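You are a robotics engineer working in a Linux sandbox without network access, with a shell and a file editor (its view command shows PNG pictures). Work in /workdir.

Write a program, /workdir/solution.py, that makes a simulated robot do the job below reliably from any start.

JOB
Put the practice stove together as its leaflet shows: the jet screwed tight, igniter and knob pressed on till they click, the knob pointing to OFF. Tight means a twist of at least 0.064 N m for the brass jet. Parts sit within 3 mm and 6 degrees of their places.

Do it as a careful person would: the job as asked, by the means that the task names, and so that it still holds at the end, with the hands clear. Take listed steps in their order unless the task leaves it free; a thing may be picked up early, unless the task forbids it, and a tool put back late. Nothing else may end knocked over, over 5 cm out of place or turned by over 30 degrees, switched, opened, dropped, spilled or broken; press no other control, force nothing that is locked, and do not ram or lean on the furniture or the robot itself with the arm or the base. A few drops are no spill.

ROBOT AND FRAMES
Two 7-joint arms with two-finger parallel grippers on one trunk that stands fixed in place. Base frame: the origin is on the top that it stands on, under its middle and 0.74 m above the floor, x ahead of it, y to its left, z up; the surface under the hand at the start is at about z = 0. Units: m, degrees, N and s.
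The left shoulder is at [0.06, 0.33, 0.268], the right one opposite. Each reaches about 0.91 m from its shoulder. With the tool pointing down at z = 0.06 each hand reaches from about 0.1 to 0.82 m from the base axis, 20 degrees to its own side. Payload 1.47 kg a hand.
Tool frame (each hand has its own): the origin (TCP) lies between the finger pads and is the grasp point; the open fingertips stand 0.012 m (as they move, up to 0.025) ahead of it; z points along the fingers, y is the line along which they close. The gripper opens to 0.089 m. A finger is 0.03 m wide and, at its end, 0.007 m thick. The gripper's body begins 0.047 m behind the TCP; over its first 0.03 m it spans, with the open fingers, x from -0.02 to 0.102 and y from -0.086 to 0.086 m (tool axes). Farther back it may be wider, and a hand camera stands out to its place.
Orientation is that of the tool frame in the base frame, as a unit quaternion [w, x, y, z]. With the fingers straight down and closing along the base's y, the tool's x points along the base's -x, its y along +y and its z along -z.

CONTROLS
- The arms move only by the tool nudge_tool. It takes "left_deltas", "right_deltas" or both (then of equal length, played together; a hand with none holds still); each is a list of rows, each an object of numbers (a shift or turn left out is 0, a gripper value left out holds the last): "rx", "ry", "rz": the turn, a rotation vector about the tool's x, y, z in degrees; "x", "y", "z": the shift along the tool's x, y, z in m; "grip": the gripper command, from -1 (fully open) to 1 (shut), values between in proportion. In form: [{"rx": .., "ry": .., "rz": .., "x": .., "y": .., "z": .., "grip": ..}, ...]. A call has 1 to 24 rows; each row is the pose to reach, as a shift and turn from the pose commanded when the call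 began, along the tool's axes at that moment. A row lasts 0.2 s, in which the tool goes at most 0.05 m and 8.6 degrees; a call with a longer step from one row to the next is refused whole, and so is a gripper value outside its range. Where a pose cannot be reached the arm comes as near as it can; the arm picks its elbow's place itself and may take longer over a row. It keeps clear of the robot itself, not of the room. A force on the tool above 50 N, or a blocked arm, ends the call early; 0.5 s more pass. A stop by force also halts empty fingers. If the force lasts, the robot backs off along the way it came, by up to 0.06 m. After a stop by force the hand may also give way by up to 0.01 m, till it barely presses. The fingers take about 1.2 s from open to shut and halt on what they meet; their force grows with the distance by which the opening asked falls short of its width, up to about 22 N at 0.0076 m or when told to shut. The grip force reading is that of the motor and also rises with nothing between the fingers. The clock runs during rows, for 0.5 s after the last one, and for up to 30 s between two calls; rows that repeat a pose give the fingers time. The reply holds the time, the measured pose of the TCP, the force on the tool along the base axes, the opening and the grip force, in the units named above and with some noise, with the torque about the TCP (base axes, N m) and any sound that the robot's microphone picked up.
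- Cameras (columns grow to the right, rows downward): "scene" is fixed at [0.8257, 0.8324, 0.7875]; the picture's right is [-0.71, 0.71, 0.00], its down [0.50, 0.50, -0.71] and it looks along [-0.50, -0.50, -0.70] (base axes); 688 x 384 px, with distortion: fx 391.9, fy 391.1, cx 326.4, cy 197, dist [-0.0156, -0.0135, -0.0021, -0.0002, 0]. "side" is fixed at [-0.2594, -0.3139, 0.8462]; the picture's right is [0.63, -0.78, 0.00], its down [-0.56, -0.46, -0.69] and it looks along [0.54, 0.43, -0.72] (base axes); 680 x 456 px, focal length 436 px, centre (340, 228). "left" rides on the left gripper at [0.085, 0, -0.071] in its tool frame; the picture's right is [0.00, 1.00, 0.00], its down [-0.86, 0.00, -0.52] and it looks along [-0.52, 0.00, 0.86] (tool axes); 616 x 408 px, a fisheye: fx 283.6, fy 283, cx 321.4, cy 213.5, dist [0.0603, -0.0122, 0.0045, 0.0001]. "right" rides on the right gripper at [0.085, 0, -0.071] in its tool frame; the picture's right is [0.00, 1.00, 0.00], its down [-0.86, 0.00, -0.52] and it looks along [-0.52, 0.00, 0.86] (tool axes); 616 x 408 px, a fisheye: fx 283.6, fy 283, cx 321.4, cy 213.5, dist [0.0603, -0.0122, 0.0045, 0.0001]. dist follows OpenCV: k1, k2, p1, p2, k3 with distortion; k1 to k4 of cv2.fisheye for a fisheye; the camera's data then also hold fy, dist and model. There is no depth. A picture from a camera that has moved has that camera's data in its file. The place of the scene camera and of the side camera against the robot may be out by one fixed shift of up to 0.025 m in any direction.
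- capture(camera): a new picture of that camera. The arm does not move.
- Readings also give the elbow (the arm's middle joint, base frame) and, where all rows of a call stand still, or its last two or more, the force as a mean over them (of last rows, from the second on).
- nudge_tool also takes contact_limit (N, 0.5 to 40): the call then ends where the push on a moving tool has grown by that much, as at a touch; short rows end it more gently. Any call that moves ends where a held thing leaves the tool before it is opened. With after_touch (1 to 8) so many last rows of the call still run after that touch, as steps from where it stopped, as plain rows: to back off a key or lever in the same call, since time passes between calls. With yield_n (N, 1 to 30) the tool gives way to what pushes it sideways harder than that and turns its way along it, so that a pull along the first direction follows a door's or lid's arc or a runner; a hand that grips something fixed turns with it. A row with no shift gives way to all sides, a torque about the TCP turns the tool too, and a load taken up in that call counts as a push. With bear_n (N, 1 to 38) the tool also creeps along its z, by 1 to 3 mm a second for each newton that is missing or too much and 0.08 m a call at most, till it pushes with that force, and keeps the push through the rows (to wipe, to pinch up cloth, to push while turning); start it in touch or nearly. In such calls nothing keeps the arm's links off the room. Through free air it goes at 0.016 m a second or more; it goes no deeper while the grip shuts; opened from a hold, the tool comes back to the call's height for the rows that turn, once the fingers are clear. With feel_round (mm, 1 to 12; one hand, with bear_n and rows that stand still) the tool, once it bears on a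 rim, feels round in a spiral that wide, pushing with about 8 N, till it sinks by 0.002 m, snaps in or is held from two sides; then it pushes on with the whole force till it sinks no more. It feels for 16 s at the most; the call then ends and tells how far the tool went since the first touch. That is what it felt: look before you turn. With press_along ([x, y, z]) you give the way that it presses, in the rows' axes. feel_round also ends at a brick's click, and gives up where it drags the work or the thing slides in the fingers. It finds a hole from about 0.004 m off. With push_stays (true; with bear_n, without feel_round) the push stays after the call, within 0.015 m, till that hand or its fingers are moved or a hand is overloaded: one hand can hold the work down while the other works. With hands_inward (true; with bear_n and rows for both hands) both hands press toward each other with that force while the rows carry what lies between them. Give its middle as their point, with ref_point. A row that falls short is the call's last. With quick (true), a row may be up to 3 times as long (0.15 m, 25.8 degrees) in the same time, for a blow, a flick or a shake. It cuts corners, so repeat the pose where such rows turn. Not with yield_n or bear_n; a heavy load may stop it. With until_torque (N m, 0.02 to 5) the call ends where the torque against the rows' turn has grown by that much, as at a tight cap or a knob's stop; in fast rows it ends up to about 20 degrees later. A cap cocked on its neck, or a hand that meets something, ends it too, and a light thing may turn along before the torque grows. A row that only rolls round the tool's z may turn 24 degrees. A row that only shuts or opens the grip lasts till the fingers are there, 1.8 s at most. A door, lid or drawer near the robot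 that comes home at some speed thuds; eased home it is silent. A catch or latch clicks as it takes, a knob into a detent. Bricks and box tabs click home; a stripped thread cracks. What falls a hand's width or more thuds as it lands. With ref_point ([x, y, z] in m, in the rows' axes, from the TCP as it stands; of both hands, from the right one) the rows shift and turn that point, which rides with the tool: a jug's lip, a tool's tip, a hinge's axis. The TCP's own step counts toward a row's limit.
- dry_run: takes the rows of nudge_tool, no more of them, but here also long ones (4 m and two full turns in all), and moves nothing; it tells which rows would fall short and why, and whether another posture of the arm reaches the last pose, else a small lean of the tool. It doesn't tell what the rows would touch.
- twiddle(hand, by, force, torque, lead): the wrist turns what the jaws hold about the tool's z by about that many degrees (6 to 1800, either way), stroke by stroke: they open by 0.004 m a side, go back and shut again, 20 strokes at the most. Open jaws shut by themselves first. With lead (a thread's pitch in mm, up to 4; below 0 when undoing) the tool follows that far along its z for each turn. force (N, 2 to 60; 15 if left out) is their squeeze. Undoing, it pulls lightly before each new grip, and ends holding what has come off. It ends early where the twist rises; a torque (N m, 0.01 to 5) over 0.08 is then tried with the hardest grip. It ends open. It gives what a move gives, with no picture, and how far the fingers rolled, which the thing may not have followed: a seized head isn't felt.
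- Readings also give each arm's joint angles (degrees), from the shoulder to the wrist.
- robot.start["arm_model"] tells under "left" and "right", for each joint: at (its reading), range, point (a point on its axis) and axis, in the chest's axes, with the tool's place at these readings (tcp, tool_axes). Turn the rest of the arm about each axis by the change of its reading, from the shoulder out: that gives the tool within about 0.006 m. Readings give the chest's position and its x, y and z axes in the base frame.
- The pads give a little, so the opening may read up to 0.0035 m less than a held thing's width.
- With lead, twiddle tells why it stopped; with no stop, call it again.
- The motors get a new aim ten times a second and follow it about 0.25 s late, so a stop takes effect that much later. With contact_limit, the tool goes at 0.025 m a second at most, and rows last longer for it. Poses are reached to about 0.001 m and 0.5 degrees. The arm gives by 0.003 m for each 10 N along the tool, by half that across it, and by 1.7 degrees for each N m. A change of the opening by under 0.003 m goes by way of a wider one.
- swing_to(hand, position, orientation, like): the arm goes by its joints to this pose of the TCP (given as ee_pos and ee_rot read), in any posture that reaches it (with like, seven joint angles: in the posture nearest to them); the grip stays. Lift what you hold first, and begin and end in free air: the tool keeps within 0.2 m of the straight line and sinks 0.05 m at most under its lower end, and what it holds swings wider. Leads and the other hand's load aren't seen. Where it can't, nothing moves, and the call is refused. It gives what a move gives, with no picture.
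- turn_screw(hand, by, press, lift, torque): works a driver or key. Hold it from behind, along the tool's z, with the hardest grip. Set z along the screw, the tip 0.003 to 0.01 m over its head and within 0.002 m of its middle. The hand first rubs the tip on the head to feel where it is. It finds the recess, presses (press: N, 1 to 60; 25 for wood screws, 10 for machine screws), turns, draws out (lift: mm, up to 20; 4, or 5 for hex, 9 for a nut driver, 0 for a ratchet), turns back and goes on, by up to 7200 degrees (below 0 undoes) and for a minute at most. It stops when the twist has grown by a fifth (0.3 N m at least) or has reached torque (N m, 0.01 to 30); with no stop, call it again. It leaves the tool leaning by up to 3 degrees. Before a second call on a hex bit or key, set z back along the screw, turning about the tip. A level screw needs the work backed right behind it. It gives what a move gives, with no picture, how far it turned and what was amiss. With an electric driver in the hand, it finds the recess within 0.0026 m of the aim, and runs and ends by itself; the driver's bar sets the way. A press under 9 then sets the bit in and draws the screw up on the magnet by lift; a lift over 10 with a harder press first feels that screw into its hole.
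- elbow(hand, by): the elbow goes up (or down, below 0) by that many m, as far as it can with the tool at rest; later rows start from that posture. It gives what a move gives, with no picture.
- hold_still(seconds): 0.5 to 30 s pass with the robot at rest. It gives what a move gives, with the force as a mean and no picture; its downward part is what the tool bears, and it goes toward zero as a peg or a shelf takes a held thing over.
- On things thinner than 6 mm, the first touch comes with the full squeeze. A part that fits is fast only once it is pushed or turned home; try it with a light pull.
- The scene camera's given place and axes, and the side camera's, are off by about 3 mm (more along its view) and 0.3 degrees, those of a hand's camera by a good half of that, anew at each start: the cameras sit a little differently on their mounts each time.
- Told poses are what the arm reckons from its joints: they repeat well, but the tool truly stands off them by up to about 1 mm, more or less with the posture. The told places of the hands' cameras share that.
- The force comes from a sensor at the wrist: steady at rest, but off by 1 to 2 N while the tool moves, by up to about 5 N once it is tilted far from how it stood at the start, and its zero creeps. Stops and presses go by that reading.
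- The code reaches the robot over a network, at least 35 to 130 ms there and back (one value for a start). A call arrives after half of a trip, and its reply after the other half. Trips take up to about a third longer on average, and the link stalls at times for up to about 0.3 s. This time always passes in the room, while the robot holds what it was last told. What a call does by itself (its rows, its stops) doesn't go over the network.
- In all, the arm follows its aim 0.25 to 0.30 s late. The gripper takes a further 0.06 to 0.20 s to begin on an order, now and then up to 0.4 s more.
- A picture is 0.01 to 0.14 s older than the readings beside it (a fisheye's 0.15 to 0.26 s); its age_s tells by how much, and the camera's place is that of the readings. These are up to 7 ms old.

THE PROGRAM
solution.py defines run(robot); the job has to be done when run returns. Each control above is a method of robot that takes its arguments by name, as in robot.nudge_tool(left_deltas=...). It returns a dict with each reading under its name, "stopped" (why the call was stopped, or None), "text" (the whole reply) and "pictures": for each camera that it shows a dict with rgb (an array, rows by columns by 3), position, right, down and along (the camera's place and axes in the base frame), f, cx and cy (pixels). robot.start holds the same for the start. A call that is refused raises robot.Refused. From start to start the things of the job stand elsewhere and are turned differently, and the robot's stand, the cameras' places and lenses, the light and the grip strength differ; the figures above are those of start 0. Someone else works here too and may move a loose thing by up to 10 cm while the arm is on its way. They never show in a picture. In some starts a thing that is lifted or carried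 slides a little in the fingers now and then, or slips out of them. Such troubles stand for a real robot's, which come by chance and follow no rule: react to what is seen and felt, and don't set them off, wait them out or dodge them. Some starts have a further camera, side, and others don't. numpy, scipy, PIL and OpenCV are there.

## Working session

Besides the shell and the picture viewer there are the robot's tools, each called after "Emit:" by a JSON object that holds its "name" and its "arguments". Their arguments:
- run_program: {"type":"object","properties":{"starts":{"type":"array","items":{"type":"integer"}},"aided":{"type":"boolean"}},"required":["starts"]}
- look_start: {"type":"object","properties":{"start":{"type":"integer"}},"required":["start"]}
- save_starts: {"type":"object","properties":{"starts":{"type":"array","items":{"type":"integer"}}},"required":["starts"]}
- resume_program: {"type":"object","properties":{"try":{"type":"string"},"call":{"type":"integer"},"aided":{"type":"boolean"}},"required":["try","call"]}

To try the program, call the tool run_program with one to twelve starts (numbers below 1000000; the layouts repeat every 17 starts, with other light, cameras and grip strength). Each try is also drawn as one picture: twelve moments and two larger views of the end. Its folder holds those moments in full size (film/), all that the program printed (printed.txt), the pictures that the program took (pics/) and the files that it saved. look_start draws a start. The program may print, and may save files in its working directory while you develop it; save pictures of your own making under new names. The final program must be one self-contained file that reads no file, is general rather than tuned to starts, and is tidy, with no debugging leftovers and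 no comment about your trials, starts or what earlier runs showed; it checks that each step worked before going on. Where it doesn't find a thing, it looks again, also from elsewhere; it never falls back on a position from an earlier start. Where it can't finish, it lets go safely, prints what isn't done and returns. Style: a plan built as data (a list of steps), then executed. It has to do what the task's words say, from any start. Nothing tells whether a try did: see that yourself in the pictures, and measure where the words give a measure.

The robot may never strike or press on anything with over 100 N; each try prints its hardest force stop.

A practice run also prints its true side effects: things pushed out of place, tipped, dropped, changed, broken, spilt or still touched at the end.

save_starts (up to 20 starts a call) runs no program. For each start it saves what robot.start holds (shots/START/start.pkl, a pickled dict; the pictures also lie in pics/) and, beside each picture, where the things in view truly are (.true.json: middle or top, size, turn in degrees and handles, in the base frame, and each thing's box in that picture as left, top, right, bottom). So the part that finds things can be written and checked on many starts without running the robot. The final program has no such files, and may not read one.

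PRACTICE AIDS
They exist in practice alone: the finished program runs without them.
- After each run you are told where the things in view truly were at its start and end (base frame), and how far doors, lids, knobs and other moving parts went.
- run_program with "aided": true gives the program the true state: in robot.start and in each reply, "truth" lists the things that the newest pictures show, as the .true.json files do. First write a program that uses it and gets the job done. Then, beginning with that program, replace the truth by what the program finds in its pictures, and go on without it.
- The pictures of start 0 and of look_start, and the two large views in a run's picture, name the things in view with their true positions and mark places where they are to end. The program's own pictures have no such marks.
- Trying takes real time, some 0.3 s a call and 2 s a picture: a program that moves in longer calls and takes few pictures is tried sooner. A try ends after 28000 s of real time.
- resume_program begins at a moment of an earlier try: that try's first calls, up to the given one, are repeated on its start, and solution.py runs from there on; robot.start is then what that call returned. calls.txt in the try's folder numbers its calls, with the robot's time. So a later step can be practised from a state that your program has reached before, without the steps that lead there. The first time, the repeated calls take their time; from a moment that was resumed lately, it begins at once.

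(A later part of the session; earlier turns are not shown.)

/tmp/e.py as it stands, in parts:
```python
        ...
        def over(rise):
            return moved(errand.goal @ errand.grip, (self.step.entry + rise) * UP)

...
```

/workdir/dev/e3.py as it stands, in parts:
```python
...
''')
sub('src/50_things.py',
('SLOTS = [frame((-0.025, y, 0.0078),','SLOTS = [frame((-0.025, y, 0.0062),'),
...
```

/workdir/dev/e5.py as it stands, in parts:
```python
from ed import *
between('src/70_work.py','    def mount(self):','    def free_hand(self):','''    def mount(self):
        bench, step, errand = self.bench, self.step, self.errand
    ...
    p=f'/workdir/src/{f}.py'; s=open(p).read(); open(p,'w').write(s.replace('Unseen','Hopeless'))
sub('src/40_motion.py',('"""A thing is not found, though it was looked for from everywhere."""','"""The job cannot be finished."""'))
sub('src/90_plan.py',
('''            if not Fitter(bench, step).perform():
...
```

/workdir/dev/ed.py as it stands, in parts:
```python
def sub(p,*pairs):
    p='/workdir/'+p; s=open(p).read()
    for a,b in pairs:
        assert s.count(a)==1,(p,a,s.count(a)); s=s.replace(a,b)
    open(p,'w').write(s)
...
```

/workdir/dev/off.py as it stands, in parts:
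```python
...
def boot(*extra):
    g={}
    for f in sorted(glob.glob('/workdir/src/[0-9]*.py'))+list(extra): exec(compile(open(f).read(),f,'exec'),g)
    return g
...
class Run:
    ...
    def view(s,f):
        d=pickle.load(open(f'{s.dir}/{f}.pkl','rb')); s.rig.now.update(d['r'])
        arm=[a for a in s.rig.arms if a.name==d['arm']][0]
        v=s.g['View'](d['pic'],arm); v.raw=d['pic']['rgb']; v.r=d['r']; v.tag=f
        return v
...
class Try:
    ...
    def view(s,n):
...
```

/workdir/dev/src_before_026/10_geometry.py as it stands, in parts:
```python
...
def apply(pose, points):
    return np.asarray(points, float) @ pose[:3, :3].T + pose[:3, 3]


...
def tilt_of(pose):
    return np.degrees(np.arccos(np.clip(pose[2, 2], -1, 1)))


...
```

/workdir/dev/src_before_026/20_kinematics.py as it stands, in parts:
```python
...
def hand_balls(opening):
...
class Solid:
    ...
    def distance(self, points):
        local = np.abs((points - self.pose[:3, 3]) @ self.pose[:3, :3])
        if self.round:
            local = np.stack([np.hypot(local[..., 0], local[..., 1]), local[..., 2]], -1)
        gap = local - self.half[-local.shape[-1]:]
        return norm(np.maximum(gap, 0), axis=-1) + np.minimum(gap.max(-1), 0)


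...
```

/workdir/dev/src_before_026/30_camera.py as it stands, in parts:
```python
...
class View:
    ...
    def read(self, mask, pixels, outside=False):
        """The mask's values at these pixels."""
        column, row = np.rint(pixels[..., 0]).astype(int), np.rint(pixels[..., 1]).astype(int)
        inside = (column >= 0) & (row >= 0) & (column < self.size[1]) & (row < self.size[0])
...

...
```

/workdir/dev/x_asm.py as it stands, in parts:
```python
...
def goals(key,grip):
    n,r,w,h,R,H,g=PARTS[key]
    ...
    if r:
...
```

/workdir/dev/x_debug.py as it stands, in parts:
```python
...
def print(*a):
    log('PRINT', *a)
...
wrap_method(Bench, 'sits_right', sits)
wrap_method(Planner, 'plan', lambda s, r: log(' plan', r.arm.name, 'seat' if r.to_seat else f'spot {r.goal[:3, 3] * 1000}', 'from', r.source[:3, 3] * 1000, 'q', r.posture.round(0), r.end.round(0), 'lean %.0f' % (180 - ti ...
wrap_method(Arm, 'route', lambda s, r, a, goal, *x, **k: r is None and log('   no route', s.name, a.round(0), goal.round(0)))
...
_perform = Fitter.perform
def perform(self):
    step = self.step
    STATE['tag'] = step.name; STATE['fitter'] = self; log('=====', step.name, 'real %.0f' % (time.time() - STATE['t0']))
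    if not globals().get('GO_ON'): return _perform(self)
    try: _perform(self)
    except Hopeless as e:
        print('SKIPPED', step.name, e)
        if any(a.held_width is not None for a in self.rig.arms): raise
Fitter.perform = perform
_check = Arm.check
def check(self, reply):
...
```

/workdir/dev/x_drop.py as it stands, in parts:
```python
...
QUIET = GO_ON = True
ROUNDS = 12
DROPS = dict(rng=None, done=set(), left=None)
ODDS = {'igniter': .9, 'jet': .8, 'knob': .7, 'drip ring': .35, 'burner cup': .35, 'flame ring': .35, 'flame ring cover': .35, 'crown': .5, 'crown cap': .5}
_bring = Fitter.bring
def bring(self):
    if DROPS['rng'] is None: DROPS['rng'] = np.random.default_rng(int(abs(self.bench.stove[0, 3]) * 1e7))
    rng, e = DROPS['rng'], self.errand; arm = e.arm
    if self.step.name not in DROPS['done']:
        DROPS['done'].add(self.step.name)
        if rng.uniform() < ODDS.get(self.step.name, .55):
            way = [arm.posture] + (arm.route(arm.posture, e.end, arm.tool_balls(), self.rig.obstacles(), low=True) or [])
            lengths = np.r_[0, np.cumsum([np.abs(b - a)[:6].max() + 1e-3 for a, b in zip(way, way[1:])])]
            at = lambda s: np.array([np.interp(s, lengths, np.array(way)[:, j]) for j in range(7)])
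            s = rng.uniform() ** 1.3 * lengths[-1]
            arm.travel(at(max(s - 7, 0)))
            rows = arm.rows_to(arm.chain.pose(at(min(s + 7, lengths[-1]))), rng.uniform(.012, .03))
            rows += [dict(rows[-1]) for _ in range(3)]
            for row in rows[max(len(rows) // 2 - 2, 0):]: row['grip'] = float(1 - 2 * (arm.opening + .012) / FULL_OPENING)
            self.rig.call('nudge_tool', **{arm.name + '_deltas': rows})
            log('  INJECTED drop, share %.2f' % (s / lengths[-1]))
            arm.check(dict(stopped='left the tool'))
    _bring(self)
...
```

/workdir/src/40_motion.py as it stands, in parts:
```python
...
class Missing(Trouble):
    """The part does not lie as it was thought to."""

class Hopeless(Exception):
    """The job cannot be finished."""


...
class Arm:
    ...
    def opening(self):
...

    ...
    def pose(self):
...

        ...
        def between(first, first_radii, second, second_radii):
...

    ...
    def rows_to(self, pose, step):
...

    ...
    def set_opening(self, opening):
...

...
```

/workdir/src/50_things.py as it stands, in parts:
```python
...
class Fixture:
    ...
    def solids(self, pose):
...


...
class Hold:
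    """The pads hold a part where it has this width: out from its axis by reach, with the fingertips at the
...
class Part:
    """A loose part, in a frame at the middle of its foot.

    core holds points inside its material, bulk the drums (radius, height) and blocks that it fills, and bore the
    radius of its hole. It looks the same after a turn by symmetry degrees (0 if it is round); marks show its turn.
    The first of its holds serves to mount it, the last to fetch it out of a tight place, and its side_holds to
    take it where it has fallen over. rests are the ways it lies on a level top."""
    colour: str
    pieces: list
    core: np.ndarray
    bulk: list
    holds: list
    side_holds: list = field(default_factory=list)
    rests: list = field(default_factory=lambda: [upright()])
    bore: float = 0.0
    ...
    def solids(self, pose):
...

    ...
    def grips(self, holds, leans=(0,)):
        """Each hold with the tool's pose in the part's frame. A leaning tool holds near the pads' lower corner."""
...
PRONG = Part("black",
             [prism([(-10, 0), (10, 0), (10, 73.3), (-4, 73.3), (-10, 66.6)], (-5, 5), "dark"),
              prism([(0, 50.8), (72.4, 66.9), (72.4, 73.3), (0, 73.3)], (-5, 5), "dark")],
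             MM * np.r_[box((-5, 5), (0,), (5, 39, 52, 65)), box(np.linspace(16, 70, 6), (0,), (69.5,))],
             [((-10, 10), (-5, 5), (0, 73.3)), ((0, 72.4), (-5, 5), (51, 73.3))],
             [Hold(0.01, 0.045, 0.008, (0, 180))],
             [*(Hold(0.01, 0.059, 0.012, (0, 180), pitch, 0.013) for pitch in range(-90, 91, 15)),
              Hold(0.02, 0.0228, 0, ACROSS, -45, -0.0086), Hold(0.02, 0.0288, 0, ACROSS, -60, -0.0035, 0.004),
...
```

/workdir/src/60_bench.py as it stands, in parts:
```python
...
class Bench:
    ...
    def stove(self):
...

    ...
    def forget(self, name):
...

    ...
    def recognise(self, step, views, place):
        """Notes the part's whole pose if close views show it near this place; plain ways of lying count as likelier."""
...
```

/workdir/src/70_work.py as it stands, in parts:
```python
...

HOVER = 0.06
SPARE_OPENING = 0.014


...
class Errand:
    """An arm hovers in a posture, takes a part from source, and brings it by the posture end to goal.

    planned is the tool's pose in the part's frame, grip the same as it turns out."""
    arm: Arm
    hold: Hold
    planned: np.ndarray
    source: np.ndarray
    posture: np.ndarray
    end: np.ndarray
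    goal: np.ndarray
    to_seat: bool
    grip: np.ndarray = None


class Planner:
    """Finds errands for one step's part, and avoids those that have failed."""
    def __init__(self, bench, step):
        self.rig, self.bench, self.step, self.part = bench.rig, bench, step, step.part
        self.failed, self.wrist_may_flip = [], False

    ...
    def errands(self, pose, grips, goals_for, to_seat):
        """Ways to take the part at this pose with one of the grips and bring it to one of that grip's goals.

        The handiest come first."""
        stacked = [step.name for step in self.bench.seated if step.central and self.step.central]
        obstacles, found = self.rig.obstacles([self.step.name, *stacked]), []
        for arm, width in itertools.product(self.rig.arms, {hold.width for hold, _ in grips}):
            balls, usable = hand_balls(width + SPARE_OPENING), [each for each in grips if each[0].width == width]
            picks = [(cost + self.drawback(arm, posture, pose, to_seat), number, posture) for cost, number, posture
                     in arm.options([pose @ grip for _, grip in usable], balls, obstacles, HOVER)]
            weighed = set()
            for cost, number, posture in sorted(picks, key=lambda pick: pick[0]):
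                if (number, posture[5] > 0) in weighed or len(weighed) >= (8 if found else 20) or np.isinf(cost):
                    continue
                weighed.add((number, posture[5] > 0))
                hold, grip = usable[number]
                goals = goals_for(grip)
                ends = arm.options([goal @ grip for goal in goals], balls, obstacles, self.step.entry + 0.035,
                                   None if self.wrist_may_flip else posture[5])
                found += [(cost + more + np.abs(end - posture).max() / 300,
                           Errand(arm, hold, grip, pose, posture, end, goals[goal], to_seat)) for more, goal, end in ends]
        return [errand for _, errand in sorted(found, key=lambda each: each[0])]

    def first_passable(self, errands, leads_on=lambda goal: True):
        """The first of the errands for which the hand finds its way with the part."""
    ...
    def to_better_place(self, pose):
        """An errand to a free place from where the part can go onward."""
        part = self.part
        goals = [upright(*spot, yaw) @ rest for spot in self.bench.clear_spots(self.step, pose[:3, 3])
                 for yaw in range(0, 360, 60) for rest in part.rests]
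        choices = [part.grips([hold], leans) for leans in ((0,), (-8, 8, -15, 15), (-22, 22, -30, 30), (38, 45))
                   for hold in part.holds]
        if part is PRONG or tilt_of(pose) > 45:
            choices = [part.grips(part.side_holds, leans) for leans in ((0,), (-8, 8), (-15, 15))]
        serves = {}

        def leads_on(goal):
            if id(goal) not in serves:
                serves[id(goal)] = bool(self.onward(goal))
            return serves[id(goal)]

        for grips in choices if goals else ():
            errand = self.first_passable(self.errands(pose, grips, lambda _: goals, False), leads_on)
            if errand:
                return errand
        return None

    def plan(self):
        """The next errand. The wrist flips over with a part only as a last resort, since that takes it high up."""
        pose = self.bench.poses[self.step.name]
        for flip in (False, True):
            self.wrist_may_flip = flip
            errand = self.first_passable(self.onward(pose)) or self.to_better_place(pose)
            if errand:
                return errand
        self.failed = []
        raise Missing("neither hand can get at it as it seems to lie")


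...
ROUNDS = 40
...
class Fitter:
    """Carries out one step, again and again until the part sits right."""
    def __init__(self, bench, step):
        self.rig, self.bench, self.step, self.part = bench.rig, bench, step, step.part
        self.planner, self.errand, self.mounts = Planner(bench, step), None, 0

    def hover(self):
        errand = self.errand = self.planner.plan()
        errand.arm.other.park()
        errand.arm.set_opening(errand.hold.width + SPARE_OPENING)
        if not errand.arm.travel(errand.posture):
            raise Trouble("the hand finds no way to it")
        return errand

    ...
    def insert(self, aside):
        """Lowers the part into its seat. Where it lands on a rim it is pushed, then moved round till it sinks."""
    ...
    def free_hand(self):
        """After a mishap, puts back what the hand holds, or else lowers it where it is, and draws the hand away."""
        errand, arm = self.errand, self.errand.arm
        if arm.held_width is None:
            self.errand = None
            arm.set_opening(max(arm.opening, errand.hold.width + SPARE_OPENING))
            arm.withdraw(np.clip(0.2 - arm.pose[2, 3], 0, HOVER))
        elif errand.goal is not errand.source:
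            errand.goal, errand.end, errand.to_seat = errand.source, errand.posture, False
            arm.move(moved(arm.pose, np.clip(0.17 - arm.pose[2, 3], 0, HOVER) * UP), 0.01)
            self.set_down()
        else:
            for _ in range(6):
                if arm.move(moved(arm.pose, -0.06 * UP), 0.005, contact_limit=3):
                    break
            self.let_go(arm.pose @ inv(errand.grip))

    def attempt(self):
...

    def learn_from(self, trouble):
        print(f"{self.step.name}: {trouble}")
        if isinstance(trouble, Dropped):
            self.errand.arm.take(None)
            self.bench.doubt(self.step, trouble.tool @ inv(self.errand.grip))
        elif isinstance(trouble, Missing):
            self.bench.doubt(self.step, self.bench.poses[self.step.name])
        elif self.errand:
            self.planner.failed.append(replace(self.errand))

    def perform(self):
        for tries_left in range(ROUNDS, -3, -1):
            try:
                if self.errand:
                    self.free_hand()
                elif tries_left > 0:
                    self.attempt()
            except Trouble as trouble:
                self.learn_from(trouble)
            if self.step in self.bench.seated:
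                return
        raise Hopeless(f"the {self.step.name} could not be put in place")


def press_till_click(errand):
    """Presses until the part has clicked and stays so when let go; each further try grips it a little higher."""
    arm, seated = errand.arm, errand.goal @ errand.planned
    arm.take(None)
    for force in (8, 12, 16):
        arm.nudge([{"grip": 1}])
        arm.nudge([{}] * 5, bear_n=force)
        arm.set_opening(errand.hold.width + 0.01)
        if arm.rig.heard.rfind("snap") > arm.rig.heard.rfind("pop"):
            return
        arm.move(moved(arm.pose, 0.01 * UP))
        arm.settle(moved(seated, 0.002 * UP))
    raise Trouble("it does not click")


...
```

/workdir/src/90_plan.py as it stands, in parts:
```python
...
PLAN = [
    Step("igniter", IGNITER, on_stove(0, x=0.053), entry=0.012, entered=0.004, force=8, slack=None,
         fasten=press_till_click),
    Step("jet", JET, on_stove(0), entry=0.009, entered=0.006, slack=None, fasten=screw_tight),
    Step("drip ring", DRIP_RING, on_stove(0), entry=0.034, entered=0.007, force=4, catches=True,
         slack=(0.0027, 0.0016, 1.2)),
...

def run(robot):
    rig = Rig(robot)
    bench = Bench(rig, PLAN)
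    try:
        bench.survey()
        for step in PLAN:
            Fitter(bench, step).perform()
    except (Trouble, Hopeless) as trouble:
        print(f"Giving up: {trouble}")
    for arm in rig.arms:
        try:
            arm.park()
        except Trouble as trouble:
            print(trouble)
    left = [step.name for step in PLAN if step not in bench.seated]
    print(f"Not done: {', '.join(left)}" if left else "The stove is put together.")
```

View /workdir/v/a.png

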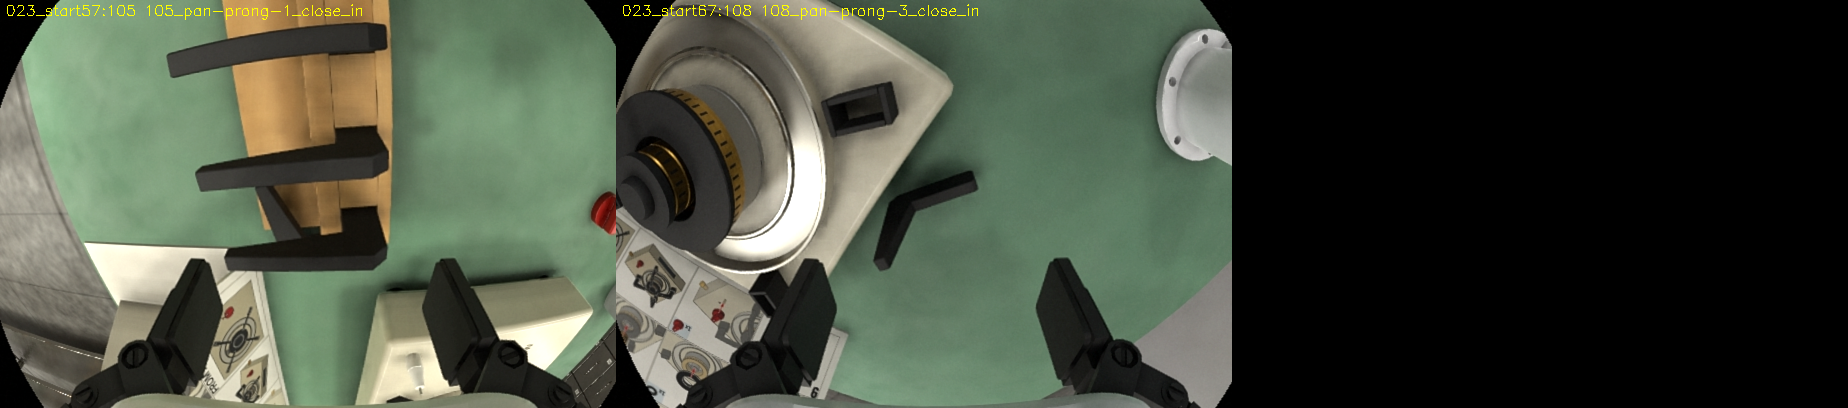

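```bash
cd /workdir; python3 - <<'EOF'
import sys; sys.path.insert(0,'dev')
from ed import *
sub('src/50_things.py',
 ("""             [Hold(0.01, 0.045, 0.008, (0, 180))],
""","""             [Hold(0.01, 0.045, 0.008, (0, 180)),
              *(Hold(0.01, 0.066, 0.045, (0, 180), pitch, 0.013) for pitch in range(-90, 91, 30))],
"""),
 ("""    The first of its holds serves to mount it, the last to fetch it out of a tight place, and its side_holds to
    take it where it has fallen over. rests are the ways it lies on a level top.""",
  """    The first of its holds serves to mount it, the others to fetch it out of a tight place, and its side_holds to
    take it where it has fallen over. rests are the ways it lies on a level top."""))
sub('src/70_work.py',
 ("""        choices = [part.grips([hold], leans) for leans in ((0,), (-8, 8, -15, 15), (-22, 22, -30, 30), (38, 45))
                   for hold in part.holds]
        if part is PRONG or tilt_of(pose) > 45:
            choices = [part.grips(part.side_holds, leans) for leans in ((0,), (-8, 8), (-15, 15))]
""","""        choices = [(holds, leans) for leans in ((0,), (-8, 8, -15, 15), (-22, 22, -30, 30), (38, 45))
                   for holds in (part.holds[:1], part.holds[1:])]
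        if part is PRONG or tilt_of(pose) > 45:
            choices = [(holds, leans) for holds in (part.side_holds, part.holds) for leans in ((0,), (-8, 8), (-15, 15))]
"""),
 ("""        for grips in choices if goals else ():
            errand = self.first_passable(self.errands(pose, grips, lambda _: goals, False), leads_on)
""","""        for holds, leans in choices if goals else ():
            errand = self.first_passable(self.errands(pose, part.grips(holds, leans), lambda _: goals, False), leads_on)
"""),
 ('raise Missing("neither hand can get at it as it seems to lie")','raise OutOfReach("neither hand can get at it as it seems to lie")'),
 ("        self.planner, self.errand, self.mounts = Planner(bench, step), None, 0\n","        self.planner, self.errand, self.mounts, self.rounds = Planner(bench, step), None, 0, 0\n"))
between('src/70_work.py',"    def perform(self):","def press_till_click",
'''    def perform(self):
        """True once the part sits right; False if it is out of reach for now."""
        while self.step not in self.bench.seated:
            self.rounds += 1
            if self.rounds > ROUNDS + 3 * bool(self.errand):
                raise Hopeless(f"the {self.step.name} could not be put in place")
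            try:
                self.free_hand() if self.errand else self.attempt()
            except Trouble as trouble:
                self.learn_from(trouble)
                if isinstance(trouble, OutOfReach) and not self.errand:
                    return False
        return True


''')
sub('src/70_work.py',("""                self.free_hand() if self.errand else self.attempt()
""","""                if self.errand:
                    self.free_hand()
                else:
                    self.attempt()
"""))
sub('src/40_motion.py',
 ('''class Hopeless(Exception):''','''class OutOfReach(Missing):
    """No hand can get at the part."""


class Hopeless(Exception):'''))
sub('src/90_plan.py',
 ('''def run(robot):
''','''def carry_out(plan, bench):
    """Takes the steps in order. Of several like parts, one that is out of reach waits until the others are away."""
    for _, alike in itertools.groupby(plan, lambda step: step.part):
        fitters = [Fitter(bench, step) for step in alike]
        while fitters:
            fitter = fitters.pop(0)
            if not fitter.perform():
                fitters.append(fitter)


def run(robot):
'''),
 ('''        for step in PLAN:
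            Fitter(bench, step).perform()
''','''        carry_out(PLAN, bench)
'''))
sub('dev/x_debug.py',
 ("""    if not globals().get('GO_ON'): return _perform(self)
    try: _perform(self)
""","""    if globals().get('ONLY') and not step.name.startswith(ONLY): return True
    if not globals().get('GO_ON'): return _perform(self)
    try: return _perform(self)
"""),
 ("""        if any(a.held_width is not None for a in self.rig.arms): raise
""","""        if any(a.held_width is not None for a in self.rig.arms): raise
        return True
"""),
 ("'lean %.0f' % (180 - tilt_of(r.planned))))","'lean %.0f w %.0f reach %.0f tool tilt %.0f goal tilt %.0f' % (180 - tilt_of(r.planned), r.hold.width * 1000, r.hold.reach * 1000, 180 - tilt_of(r.source @ r.planned), tilt_of(r.goal))))"))
s=open('dev/x_drop.py').read()
s=s.replace("if rng.uniform() < ODDS.get(self.step.name, .55):","if rng.uniform() < ODDS.get(self.step.name, 1):").replace("s = rng.uniform() ** 1.3 * lengths[-1]","s = max(rng.uniform(-.4, .5), 0) * lengths[-1]").replace("ROUNDS = 12","ROUNDS = 12\nONLY = ('igniter', 'pan')").replace("'igniter': .9","'igniter': 0")
s=s.replace("rows = arm.rows_to(arm.chain.pose(at(min(s + 7, lengths[-1]))), rng.uniform(.012, .03))","rows = arm.rows_to(arm.chain.pose(at(min(s + 7, lengths[-1]))), rng.uniform(.012, .03)) if s else [{}]")
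open('dev/x_drop2.py','w').write(s)
EOF
cd dev; export OMP_NUM_THREADS=1; for a in 023_start57:105 023_start67:108; do python3 h6.py $a 2>&1 | tail -3 & done; for s in "0 1 2" "3 4 5" "6 7 8" "9 10 11" "12 13 14" "15 16"; do python3 h1.py $s 2>&1 | cut -c1-260 & done; wait; cd ..; dev/build.sh dev/x_debug.py dev/x_drop2.py
```

```text
023_start57:105 pan prong 1 [ 439. -117.    6.] up in part [ 27. -96.   1.] 12s ** neither hand can get at it as it seems to lie 1s
023_start67:108 pan prong 3 [259. 203.  10.] up in part [100.   0.   0.] 14s ** neither hand can get at it as it seems to lie 1s
15 54s l5/5 |l5/4 |l0/6 |r1/5 |l0/7 |l2/5 |rF1/9 |l1/7 |r0/6 |r5/7 |r0/4 |l0/7 |l0/2 
16 104s r[lean 22 from [105.  14.]]15/7 r5/5 |l5/3 |l0/4 |r1/3 |l2/4 |r0/6 |l5/5 |l[lean 8 from [  79. -140.]]22/8 l0/4 |r0/6 |r0/4 |r5/8 |r0/3 |l0/3 
12 48s r0/4 |r5/4 |l1/7 |r0/4 |l0/6 |r0/4 |l0/3 |rF6/6 |r0/5 |r1/6 |r5/8 |r0/4 |r1/4 
13 80s l[lean 30 from [148. 392.]]10/3 l5/8 |l[lean 15 from [233. 410.]]11/3 l5/6 |l5/5 |l0/4 |l0/6 |r1/5 |l0/4 |l12/8 |r0/6 |r0/4 |r5/6 |l0/6 |rF1/11 
14 43s l1/4 |l5/4 |l1/7 |r0/4 |lF6/6 |r0/4 |l2/5 |rF0/6 |r1/6 |r0/4 |r5/8 |r0/3 |r12/4 
9 49s r0/4 |lF7/11 |l5/5 |r0/6 |l0/4 |l0/4 |r1/4 |l0/6 |r0/6 |r0/4 |r5/6 |l0/7 |l0/3 
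10 58s r5/5 |l5/4 |l0/6 |r1/4 |l0/7 |r0/6 |r5/7 |r0/5 |r1/6 |r0/5 |r5/8 |r0/5 |l0/4 
11 79s l5/3 |r[lean 8 from [129. 152.]]10/6 r5/5 |l7/7 |lF[lean 0 from [ 69. 506.]]22/6 l1/5 |l0/4 |l1/4 |r2/6 |l0/4 |r0/5 |r5/7 |r0/4 |l3/6 |l[lean 15 from [109.  39.]]11/3 l0/4 
3 71s l5/3 |l[lean 0 from [481. 124.]]14/2 l5/5 |l0/4 |r0/6 |l0/8 |r0/5 |r0/3 |r0/6 |r0/6 |r0/4 |r5/6 |l1/5 |rF[lean 0 from [ 193. -307.]]10/7 l0/7 
4 83s lF[lean 15 from [164. 271.]]10/5 l5/4 |l[lean 30 from [139. 414.]]10/3 l5/7 |l0/6 |l0/4 |l0/8 |l1/4 |rF9/8 |r1/6 |r0/6 |r0/4 |r5/6 |l5/8 |l[lean 0 from [  57. -126.]]14/5 l0/3 
5 47s lF2/9 |r[lean 8 from [ 96. 143.]]21/4 r5/4 |l0/6 |r5/6 |l0/8 |l1/4 |r0/3 |r1/7 |r0/6 |r0/4 |r5/6 |l1/5 |l[lean 0 from [124.  12.]]14/5 l0/4 
6 98s l5/3 |l[lean 0 from [471. 143.]]14/3 l5/4 |l0/6 |r1/5 |l0/7 |r1/5 |l[lean 8 from [  97. -149.]]15/6 l1/4 |l[lean 15 from [ 187. -220.]]7/3 l1/7 |r0/6 |r0/4 |r5/6 |l0/6 |l0/2 
7 69s lF7/6 |r5/4 |l0/6 |r1/4 |l0/8 |l[lean 15 from [   9. -188.]]31/9 l0/4 |r0/6 |l0/4 |r0/6 |r0/5 |r5/8 |r0/3 |l0/6 
8 35s r0/3 |l[lean 8 from [120. -15.]]21/9 l5/8 |l12/5 |r1/5 |l0/8 |r1/5 |r0/6 |rF8/6 |r5/5 |r0/6 |r5/8 |l3/7 |rF1/8 
0 101s l5/6 |lF[lean 0 from [165. 201.]]32/18 l5/4 |l12/9 |l[lean 15 from [240. 419.]]12/1 l0/4 |l0/6 |l0/6 |l0/4 |l1/7 |l6/7 |r6/9 |l1/4 |l5/4 |lF[lean 0 from [115. 215.]]14/7 r1/3 
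1 116s r5/5 |l[lean 30 from [ -4. 238.]]16/12 r1/6 |l0/7 |lF[lean 0 from [207. 353.]]23/8 l1/8 |l0/11 |rF5/6 |rF[lean 0 from [  23. -204.]]22/12 r5/6 |r[lean 30 from [ 135. -405.]]11/6 r5/6 |r1/6 |r0/6 |l8/8 |l[lean 15 from [ 389. -196.]]8/7 |l0/3 
2 24s l[lean 30 from [138. 399.]]10/3 l5/7 |lF[lean 15 from [130. 237.]]14/8 l5/9 |l12/9 |r1/5 |l0/6 |r0/5 |r0/8 |r1/7 |r0/6 |r0/4 |r5/6 |l3/6 |r[lean 30 from [  90. -231.]]10/3 l0/3 
```

```bash
cd /workdir/dev; export OMP_NUM_THREADS=1; cat > t6.py <<'EOF'
from off import *
g=boot(); globals().update(g); np.set_printoptions(precision=0,suppress=True,linewidth=200)
run,n=sys.argv[1].split(':'); t=Try(g,run); n=int(n)
V=[t.view(k) for k in range(n,n+3)]; name=V[0].tag.split('_')[1].replace('-',' '); st=t.steps[name]; b=t.bench
c=[x for x in V[-1].r['truth'] if x['name']=='pan prong']
place=min((np.array(x['centre']) for x in c if x['tilt']>8),key=lambda p:norm(p-V[0].tool[:3,3]),default=None)
b.forget(name); b.recognise(st,V,place); P=b.poses[name]
print(apply(P,[(0,0,0),(0,0,.07),(.07,0,.07)])*1000, b.stove[:3,3]*1000)
for h,gr in PRONG.grips(PRONG.holds+PRONG.side_holds):
    T=P@gr; B=hand_balls(h.width+SPARE_OPENING); C=apply(T,B[:,:3])
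    gaps={k:min((s.distance(C)-B[:,3]).min() for s in v) for k,v in t.rig.solids.items() if k!=name}; gaps['table']=(C[:,2]-B[:,3]).min()
    k=min(gaps,key=gaps.get)
    if gaps['table']>-.01: print(h.width,h.reach,h.pitch,'tilt %.0f'%(180-tilt_of(T)),k,'%.0f'%(gaps[k]*1000))
EOF
python3 t6.py 023_start67:108; python3 t6.py 023_start57:105
```

```text
[[259. 203.  10.]
 [317. 164.  10.]
 [317. 164.  80.]] [319.  29.   0.]
0.01 0.045 -90 tilt 0 stove -2
0.01 0.045 -60 tilt 30 stove -8
0.01 0.045 -30 tilt 60 stove -21
0.01 0.045 30 tilt 60 stove -33
0.01 0.045 60 tilt 30 stove -8
0.01 0.045 90 tilt 0 stove -2
0.01 0.012 -60 tilt 30 drip ring -21
0.01 0.012 -45 tilt 45 stove -30
0.01 0.012 -30 tilt 60 stove -52
0.01 0.012 45 tilt 45 stove -36
0.01 0.012 60 tilt 30 stove -35
[[ 439. -117.    6.]
 [ 509. -107.    7.]
 [ 518. -174.   26.]] [320. 129.   0.]
0.02 0 -45 tilt 47 leaflet -36
0.02 0 -60 tilt 33 leaflet -8
0.02 0 60 tilt 33 leaflet -8
0.02 0 90 tilt 16 prong holder -8
```

```bash
cd /workdir; grep -n "SPARE_OPENING" src/*.py; python3 - <<'EOF'
import sys; sys.path.insert(0,'dev')
from ed import *
sub('src/70_work.py',
 ("HOVER = 0.06\nSPARE_OPENING = 0.014\n","HOVER = 0.06\n"),
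 ("""    planned is the tool's pose in the part's frame, grip the same as it turns out.\"\"\"
    arm: Arm
    hold: Hold
""","""    The fingers come with this opening. planned is the tool's pose in the part's frame, grip the same as it turns out.\"\"\"
    arm: Arm
    hold: Hold
    opening: float
"""),
 ("self.failed, self.wrist_may_flip = [], False","self.failed, self.wrist_may_flip, self.spare = [], False, 0.0"),
 ("hand_balls(width + SPARE_OPENING)","hand_balls(width + self.spare)"),
 ("""                           Errand(arm, hold, grip, pose, posture, end, goals[goal], to_seat)) for more, goal, end in ends]
""","""                           Errand(arm, hold, width + self.spare, grip, pose, posture, end, goals[goal], to_seat))
                          for more, goal, end in ends]
"""),
 ("""        \"\"\"The next errand. The wrist flips over with a part only as a last resort, since that takes it high up.\"\"\"
""","""        \"\"\"The next errand. Last resorts are to flip the wrist over with the part, and to open the fingers sparingly.\"\"\"
"""),
 ("""        for flip in (False, True):
            self.wrist_may_flip = flip
""","""        for self.wrist_may_flip, self.spare in ((False, 0.014), (True, 0.014), (True, 0.005)):
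"""),
 ("errand.arm.set_opening(errand.hold.width + SPARE_OPENING)","errand.arm.set_opening(errand.opening)"),
 ("max(arm.opening, errand.hold.width + SPARE_OPENING)","max(arm.opening, errand.opening)"))
EOF
cd dev; export OMP_NUM_THREADS=1; for a in 023_start57:105 023_start67:108; do python3 h6.py $a 2>&1 | tail -3 & done; wait; cd ..; dev/build.sh dev/x_debug.py dev/x_drop2.py
```

```text
src/70_work.py:4:SPARE_OPENING = 0.014
src/70_work.py:48:            balls, usable = hand_balls(width + SPARE_OPENING), [each for each in grips if each[0].width == width]
src/70_work.py:146:        errand.arm.set_opening(errand.hold.width + SPARE_OPENING)
src/70_work.py:287:            arm.set_opening(max(arm.opening, errand.hold.width + SPARE_OPENING))
023_start57:105 pan prong 1 [ 439. -117.    6.] up in part [ 27. -96.   1.] 2s ** neither hand can get at it as it seems to lie 0s
023_start67:108 pan prong 3 [259. 203.  10.] up in part [100.   0.   0.] 2s ** neither hand can get at it as it seems to lie 4s
```

Emit:
{"name": "run_program", "arguments": {"starts": [68,69,70,71,72,73,74,75], "aided": true}}

```text
start 68: the program ran to its end; ended at 614 s after 386 calls; force stops 0; side effects: none; picture: runs/027_start68/film.png
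truly, at the start (base frame, m): drip ring middle [0.55, 0.65, 0.007], turned -21.0 degrees; burner cup middle [0.24, 0.412, 0.018], turned -177.0 degrees; brass flame ring middle [0.29, 0.647, 0.009], turned 143.0 degrees; flame ring cover middle [0.119, -0.126, 0.006], turned -128.0 degrees; brass crown middle [0.229, -0.073, 0.011], turned -16.0 degrees; crown cap middle [0.268, -0.251, 0.007], turned 71.0 degrees; pan prong middle [0.384, -0.058, 0.044], turned -178.0 degrees; pan prong middle [0.385, -0.108, 0.044], turned -178.0 degrees; pan prong middle [0.387, -0.158, 0.044], turned -178.0 degrees; pan prong middle [0.389, -0.208, 0.044], turned -178.0 degrees; brass jet middle [0.165, 0.201, 0.008], turned -98.0 degrees; spark igniter middle [0.221, 0.5, 0.017], turned 177.0 degrees; stove knob middle [0.115, 0.215, 0.014], turned 119.0 degrees; practice stove middle [0.32, 0.174, 0.047], turned -90.0 degrees; stove leaflet middle [0.577, 0.271, 0.133], turned -89.0 degrees; prong holder middle [0.38, -0.134, 0.018], turned -88.0 degrees
truly, at the end (base frame, m): drip ring middle [0.55, 0.65, 0.007], turned -21.0 degrees; burner cup middle [0.24, 0.412, 0.018], turned -177.0 degrees; brass flame ring middle [0.29, 0.647, 0.009], turned 143.0 degrees; flame ring cover middle [0.119, -0.126, 0.006], turned -128.0 degrees; brass crown middle [0.229, -0.073, 0.011], turned -16.0 degrees; crown cap middle [0.268, -0.251, 0.007], turned 71.0 degrees; pan prong middle [0.377, 0.287, 0.107], turned 45.0 degrees; pan prong middle [0.376, 0.173, 0.106], turned -45.0 degrees; pan prong middle [0.263, 0.286, 0.106], turned 135.0 degrees; pan prong middle [0.263, 0.173, 0.106], turned -135.0 degrees; brass jet middle [0.165, 0.201, 0.008], turned -98.0 degrees;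 spark igniter middle [0.373, 0.23, 0.087], turned 146.0 degrees; stove knob middle [0.115, 0.215, 0.014], turned 119.0 degrees; practice stove middle [0.32, 0.174, 0.047], turned -90.0 degrees; stove leaflet middle [0.577, 0.271, 0.133], turned -89.0 degrees
Not done: jet, drip ring, burner cup, flame ring, flame ring cover, crown, crown cap, knob

start 69: the program ran to its end; ended at 738 s after 503 calls; force stops 0; side effects: ring prong3 was dropped, not set down; ring prong1 was dropped, not set down; ring prong4 was dropped, not set down; picture: runs/027_start69/film.png
truly, at the start (base frame, m): drip ring middle [0.431, 0.489, 0.007], turned -44.0 degrees; burner cup middle [0.207, 0.36, 0.018], turned 1.0 degrees; brass flame ring middle [0.124, 0.52, 0.009], turned -132.0 degrees; flame ring cover middle [0.167, -0.245, 0.006], turned -89.0 degrees; brass crown middle [0.023, -0.204, 0.011], turned 80.0 degrees; crown cap middle [0.135, -0.405, 0.007], turned 91.0 degrees; pan prong middle [0.42, -0.199, 0.044], turned 173.0 degrees; pan prong middle [0.414, -0.249, 0.044], turned 173.0 degrees; pan prong middle [0.408, -0.298, 0.044], turned 173.0 degrees; pan prong middle [0.403, -0.348, 0.044], turned 173.0 degrees; brass jet middle [-0.004, 0.238, 0.008], turned 53.0 degrees; spark igniter middle [0.35, 0.268, 0.017], turned 172.0 degrees; stove knob middle [0.286, -0.205, 0.014], turned -49.0 degrees; stove leaflet middle [0.504, 0.094, 0.133], turned -92.0 degrees; practice stove middle [0.22, 0.074, 0.047], turned -90.0 degrees; prong holder middle [0.405, -0.273, 0.018], turned -97.0 degrees
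truly, at the end (base frame, m): drip ring middle [0.431, 0.489, 0.007], turned -44.0 degrees; burner cup middle [0.207, 0.36, 0.018], turned 1.0 degrees; brass flame ring middle [0.124, 0.52, 0.009], turned -132.0 degrees; flame ring cover middle [0.167, -0.245, 0.006], turned -89.0 degrees; brass crown middle [0.023, -0.204, 0.011], turned 80.0 degrees; crown cap middle [0.135, -0.405, 0.007], turned 91.0 degrees; pan prong middle [0.354, -0.062, 0.005], turned 47.0 degrees; pan prong middle [0.163, 0.073, 0.107], turned -135.0 degrees; pan prong middle [0.389, -0.187, 0.005], turned 169.0 degrees; pan prong middle [0.276, 0.072, 0.106], turned -45.0 degrees; brass jet middle [-0.004, 0.238, 0.008], turned 53.0 degrees; spark igniter middle [0.273, 0.13, 0.087], turned 172.0 degrees; stove knob middle [0.286, -0.205, 0.014], turned -49.0 degrees; prong holder middle [0.403, -0.275, 0.018], turned -98.0 degrees
Not done: jet, drip ring, burner cup, flame ring, flame ring cover, crown, crown cap, pan prong 2, pan prong 4, knob

start 70: the program ran to its end; ended at 796 s after 508 calls; force stops 0; side effects: none; picture: runs/027_start70/film.png
truly, at the start (base frame, m): drip ring middle [0.56, 0.471, 0.007], turned 176.0 degrees; burner cup middle [0.276, 0.32, 0.018], turned 13.0 degrees; brass flame ring middle [0.332, 0.475, 0.009], turned -159.0 degrees; flame ring cover middle [0.323, -0.224, 0.006], turned -121.0 degrees; brass crown middle [0.333, -0.368, 0.011], turned 158.0 degrees; crown cap middle [0.379, -0.467, 0.007], turned 112.0 degrees; pan prong middle [0.478, -0.16, 0.044], turned 177.0 degrees; pan prong middle [0.475, -0.21, 0.044], turned 177.0 degrees; pan prong middle [0.472, -0.26, 0.044], turned 177.0 degrees; pan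 prong middle [0.469, -0.31, 0.044], turned 177.0 degrees; brass jet middle [0.13, 0.237, 0.008], turned -179.0 degrees; spark igniter middle [0.138, 0.399, 0.017], turned 167.0 degrees; stove knob middle [0.09, -0.231, 0.014], turned 113.0 degrees; prong holder middle [0.468, -0.234, 0.018], turned -93.0 degrees; practice stove middle [0.32, 0.074, 0.047], turned -90.0 degrees; stove leaflet middle [0.577, 0.1, 0.133], turned -89.0 degrees
truly, at the end (base frame, m): drip ring middle [0.56, 0.471, 0.007], turned 176.0 degrees; burner cup middle [0.276, 0.32, 0.018], turned 13.0 degrees; brass flame ring middle [0.332, 0.475, 0.009], turned -159.0 degrees; flame ring cover middle [0.323, -0.224, 0.006], turned -121.0 degrees; brass crown middle [0.333, -0.368, 0.011], turned 158.0 degrees; crown cap middle [0.379, -0.467, 0.007], turned 112.0 degrees; pan prong middle [0.434, 0.053, 0.005], turned -57.0 degrees; pan prong middle [0.263, 0.187, 0.107], turned 135.0 degrees; pan prong middle [0.377, 0.073, 0.107], turned -45.0 degrees; pan prong middle [0.263, 0.073, 0.106], turned -135.0 degrees; brass jet middle [0.13, 0.237, 0.008], turned -179.0 degrees; spark igniter middle [0.373, 0.13, 0.087], turned 77.0 degrees; stove knob middle [0.09, -0.231, 0.014], turned 113.0 degrees; prong holder middle [0.462, -0.233, 0.018], turned -95.0 degrees
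Not done: jet, drip ring, burner cup, flame ring, flame ring cover, crown, crown cap, pan prong 4, knob

start 71: the program ran to its end; ended at 620 s after 415 calls; force stops 0; side effects: none; picture: runs/027_start71/film.png
truly, at the start (base frame, m): drip ring middle [0.479, 0.491, 0.007], turned 105.0 degrees; burner cup middle [0.288, 0.356, 0.018], turned -28.0 degrees; brass flame ring middle [0.161, 0.531, 0.009], turned 155.0 degrees; flame ring cover middle [0.316, -0.237, 0.006], turned -1.0 degrees; brass crown middle [0.48, -0.078, 0.011], turned -76.0 degrees; crown cap middle [0.429, -0.431, 0.007], turned -51.0 degrees; pan prong middle [0.476, -0.17, 0.044], turned 180.0 degrees; pan prong middle [0.476, -0.22, 0.044], turned 180.0 degrees; pan prong middle [0.476, -0.27, 0.044], turned 180.0 degrees; pan prong middle [0.476, -0.32, 0.044], turned 180.0 degrees; brass jet middle [0.481, 0.124, 0.008], turned 38.0 degrees; spark igniter middle [0.443, 0.341, 0.017], turned 157.0 degrees; stove knob middle [0.193, -0.307, 0.014], turned -161.0 degrees; practice stove middle [0.32, 0.074, 0.047], turned -90.0 degrees; stove leaflet middle [0.629, 0.1, 0.133], turned -90.0 degrees; prong holder middle [0.47, -0.245, 0.018], turned -90.0 degrees
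truly, at the end (base frame, m): drip ring middle [0.479, 0.491, 0.007], turned 105.0 degrees; burner cup middle [0.288, 0.356, 0.018], turned -28.0 degrees; brass flame ring middle [0.161, 0.531, 0.009], turned 155.0 degrees; flame ring cover middle [0.316, -0.237, 0.006], turned -1.0 degrees; brass crown middle [0.48, -0.079, 0.011], turned -76.0 degrees; crown cap middle [0.429, -0.431, 0.007], turned -51.0 degrees; pan prong middle [0.441, -0.094, 0.021], turned -62.0 degrees; pan prong middle [0.377, 0.186, 0.106], turned 45.0 degrees; pan prong middle [0.263, 0.073, 0.106], turned -135.0 degrees; pan prong middle [0.377, 0.074, 0.106], turned -45.0 degrees; brass jet middle [0.481, 0.124, 0.008], turned 38.0 degrees; spark igniter middle [0.373, 0.13, 0.087], turned 97.0 degrees; stove knob middle [0.193, -0.307, 0.014], turned -161.0 degrees; prong holder middle [0.468, -0.245, 0.018], turned -90.0 degrees
Not done: jet, drip ring, burner cup, flame ring, flame ring cover, crown, crown cap, pan prong 4, knob

start 72: the program ran to its end; ended at 934 s after 558 calls; force stops 0; side effects: ring prong2 on the floor; picture: runs/027_start72/film.png
truly, at the start (base frame, m): drip ring middle [0.488, 0.512, 0.007], turned 97.0 degrees; burner cup middle [0.306, 0.386, 0.018], turned -156.0 degrees; brass flame ring middle [0.169, 0.551, 0.009], turned 101.0 degrees; flame ring cover middle [0.297, -0.168, 0.006], turned 93.0 degrees; brass crown middle [0.227, -0.372, 0.011], turned 102.0 degrees; crown cap middle [0.147, 0.163, 0.007], turned -163.0 degrees; pan prong middle [0.55, -0.162, 0.044], turned 177.0 degrees; pan prong middle [0.547, -0.212, 0.044], turned 177.0 degrees; pan prong middle [0.544, -0.262, 0.044], turned 177.0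 degrees; pan prong middle [0.541, -0.312, 0.044], turned 177.0 degrees; brass jet middle [0.139, 0.414, 0.008], turned -172.0 degrees; spark igniter middle [0.164, 0.271, 0.017], turned -160.0 degrees; stove knob middle [0.057, -0.126, 0.014], turned -40.0 degrees; practice stove middle [0.32, 0.074, 0.047], turned -90.0 degrees; stove leaflet middle [0.63, 0.103, 0.133], turned -91.0 degrees; prong holder middle [0.539, -0.237, 0.018], turned -93.0 degrees
truly, at the end (base frame, m): drip ring middle [0.488, 0.512, 0.007], turned 97.0 degrees; burner cup middle [0.306, 0.386, 0.018], turned -156.0 degrees; brass flame ring middle [0.169, 0.551, 0.009], turned 101.0 degrees; flame ring cover middle [0.288, -0.171, 0.006], turned 100.0 degrees; brass crown middle [0.227, -0.372, 0.011], turned 102.0 degrees; crown cap middle [0.147, 0.163, 0.007], turned -163.0 degrees; pan prong middle [0.616, -0.127, 0.006], turned 125.0 degrees; pan prong middle [1.184, -0.166, -0.703], turned 4.0 degrees; pan prong middle [0.263, 0.073, 0.107], turned -135.0 degrees; pan prong middle [0.338, -0.085, 0.005], turned -55.0 degrees; brass jet middle [0.139, 0.414, 0.008], turned -172.0 degrees; spark igniter middle [0.373, 0.13, 0.087], turned -77.0 degrees; stove knob middle [0.057, -0.126, 0.014], turned -40.0 degrees
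Not done: jet, drip ring, burner cup, flame ring, flame ring cover, crown, crown cap, pan prong 1, pan prong 3, pan prong 4, knob

start 73: the program ran to its end; ended at 657 s after 430 calls; force stops 0; side effects: none; picture: runs/027_start73/film.png
truly, at the start (base frame, m): drip ring middle [0.398, 0.58, 0.007], turned -101.0 degrees; burner cup middle [0.32, 0.334, 0.018], turned 13.0 degrees; brass flame ring middle [0.143, 0.517, 0.009], turned 98.0 degrees; flame ring cover middle [0.196, -0.2, 0.006], turned -86.0 degrees; brass crown middle [0.485, -0.012, 0.011], turned 33.0 degrees; crown cap middle [0.376, -0.454, 0.007], turned -20.0 degrees; pan prong middle [0.476, -0.163, 0.044], turned -178.0 degrees; pan prong middle [0.478, -0.213, 0.044], turned -178.0 degrees; pan prong middle [0.48, -0.263, 0.044], turned -178.0 degrees; pan prong middle [0.482, -0.313, 0.044], turned -178.0 degrees; brass jet middle [0.096, 0.143, 0.008], turned -58.0 degrees; spark igniter middle [0.216, 0.321, 0.017], turned 129.0 degrees; stove knob middle [0.124, 0.012, 0.014], turned 99.0 degrees; practice stove middle [0.32, 0.074, 0.047], turned -90.0 degrees; prong holder middle [0.473, -0.238, 0.018], turned -88.0 degrees; stove leaflet middle [0.635, 0.126, 0.133], turned -89.0 degrees
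truly, at the end (base frame, m): drip ring middle [0.398, 0.58, 0.007], turned -101.0 degrees; burner cup middle [0.32, 0.334, 0.018], turned 13.0 degrees; brass flame ring middle [0.143, 0.517, 0.009], turned 98.0 degrees; flame ring cover middle [0.196, -0.2, 0.006], turned -86.0 degrees; brass crown middle [0.476, 0.006, 0.011], turned 39.0 degrees; crown cap middle [0.376, -0.454, 0.007], turned -20.0 degrees; pan prong middle [0.474, -0.031, 0.023], turned -56.0 degrees; pan prong middle [0.377, 0.187, 0.106], turned 45.0 degrees; pan prong middle [0.263, 0.074, 0.106], turned -135.0 degrees; pan prong middle [0.377, 0.073, 0.106], turned -45.0 degrees; brass jet middle [0.096, 0.143, 0.008], turned -58.0 degrees; spark igniter middle [0.373, 0.13, 0.087], turned -111.0 degrees; stove knob middle [0.124, 0.012, 0.014], turned 99.0 degrees; prong holder middle [0.468, -0.237, 0.018], turned -89.0 degrees
Not done: jet, drip ring, burner cup, flame ring, flame ring cover, crown, crown cap, pan prong 4, knob

start 74: the program ran to its end; ended at 593 s after 413 calls; force stops 0; side effects: none; picture: runs/027_start74/film.png
truly, at the start (base frame, m): drip ring middle [0.447, 0.488, 0.007], turned -162.0 degrees; burner cup middle [0.27, 0.33, 0.018], turned 4.0 degrees; brass flame ring middle [0.185, 0.49, 0.009], turned 176.0 degrees; flame ring cover middle [0.352, -0.219, 0.006], turned 119.0 degrees; brass crown middle [0.097, -0.149, 0.011], turned 90.0 degrees; crown cap middle [0.187, -0.22, 0.007], turned 148.0 degrees; pan prong middle [0.488, -0.155, 0.044], turned -175.0 degrees; pan prong middle [0.493, -0.204, 0.044], turned -175.0 degrees; pan prong middle [0.497, -0.254, 0.044], turned -175.0 degrees; pan prong middle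 [0.501, -0.304, 0.044], turned -175.0 degrees; brass jet middle [0.471, 0.143, 0.008], turned 39.0 degrees; spark igniter middle [0.34, 0.328, 0.017], turned 177.0 degrees; stove knob middle [0.184, -0.143, 0.014], turned 178.0 degrees; practice stove middle [0.32, 0.075, 0.047], turned -90.0 degrees; stove leaflet middle [0.63, 0.105, 0.133], turned -90.0 degrees; prong holder middle [0.489, -0.23, 0.018], turned -85.0 degrees
truly, at the end (base frame, m): drip ring middle [0.447, 0.488, 0.007], turned -162.0 degrees; burner cup middle [0.27, 0.33, 0.018], turned 4.0 degrees; brass flame ring middle [0.185, 0.49, 0.009], turned 176.0 degrees; flame ring cover middle [0.352, -0.219, 0.006], turned 119.0 degrees; brass crown middle [0.097, -0.149, 0.011], turned 90.0 degrees; crown cap middle [0.187, -0.22, 0.007], turned 148.0 degrees; pan prong middle [0.263, 0.073, 0.106], turned -135.0 degrees; pan prong middle [0.377, 0.073, 0.106], turned -45.0 degrees; pan prong middle [0.377, 0.187, 0.107], turned 45.0 degrees; pan prong middle [0.263, 0.187, 0.106], turned 135.0 degrees; brass jet middle [0.471, 0.143, 0.008], turned 39.0 degrees; spark igniter middle [0.373, 0.13, 0.087], turned 98.0 degrees; stove knob middle [0.184, -0.143, 0.014], turned 178.0 degrees; prong holder middle [0.486, -0.228, 0.018], turned -86.0 degrees
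Not done: jet, drip ring, burner cup, flame ring, flame ring cover, crown, crown cap, knob

start 75: the program ran to its end; ended at 620 s after 430 calls; force stops 0; side effects: none; picture: runs/027_start75/film.png
truly, at the start (base frame, m): drip ring middle [0.558, 0.414, 0.007], turned -58.0 degrees; burner cup middle [0.362, 0.238, 0.018], turned 96.0 degrees; brass flame ring middle [0.211, 0.452, 0.009], turned 153.0 degrees; flame ring cover middle [0.009, -0.188, 0.006], turned -99.0 degrees; brass crown middle [0.381, -0.416, 0.011], turned 25.0 degrees; crown cap middle [0.225, -0.261, 0.007], turned -8.0 degrees; pan prong middle [0.499, -0.264, 0.044], turned -178.0 degrees; pan prong middle [0.501, -0.314, 0.044], turned -178.0 degrees; pan prong middle [0.502, -0.364, 0.044], turned -178.0 degrees; pan prong middle [0.504, -0.414, 0.044], turned -178.0 degrees; brass jet middle [0.46, 0.123, 0.008], turned 83.0 degrees; spark igniter middle [0.205, 0.275, 0.017], turned -135.0 degrees; stove knob middle [0.261, -0.347, 0.014], turned -134.0 degrees; stove leaflet middle [0.632, 0.003, 0.133], turned -89.0 degrees; practice stove middle [0.32, -0.025, 0.047], turned -90.0 degrees; prong holder middle [0.495, -0.339, 0.018], turned -88.0 degrees
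truly, at the end (base frame, m): drip ring middle [0.558, 0.414, 0.007], turned -58.0 degrees; burner cup middle [0.362, 0.238, 0.018], turned 96.0 degrees; brass flame ring middle [0.211, 0.452, 0.009], turned 153.0 degrees; flame ring cover middle [0.009, -0.188, 0.006], turned -99.0 degrees; brass crown middle [0.381, -0.416, 0.011], turned 25.0 degrees; crown cap middle [0.225, -0.261, 0.007], turned -8.0 degrees; pan prong middle [0.377, 0.087, 0.106], turned 45.0 degrees; pan prong middle [0.263, 0.086, 0.106], turned 135.0 degrees; pan prong middle [0.377, -0.026, 0.106], turned -45.0 degrees; pan prong middle [0.263, -0.026, 0.106], turned -135.0 degrees; brass jet middle [0.46, 0.123, 0.008], turned 83.0 degrees; spark igniter middle [0.373, 0.03, 0.087], turned -39.0 degrees; stove knob middle [0.261, -0.347, 0.014], turned -134.0 degrees; prong holder middle [0.49, -0.336, 0.018], turned -89.0 degrees
Not done: jet, drip ring, burner cup, flame ring, flame ring cover, crown, crown cap, knob
```

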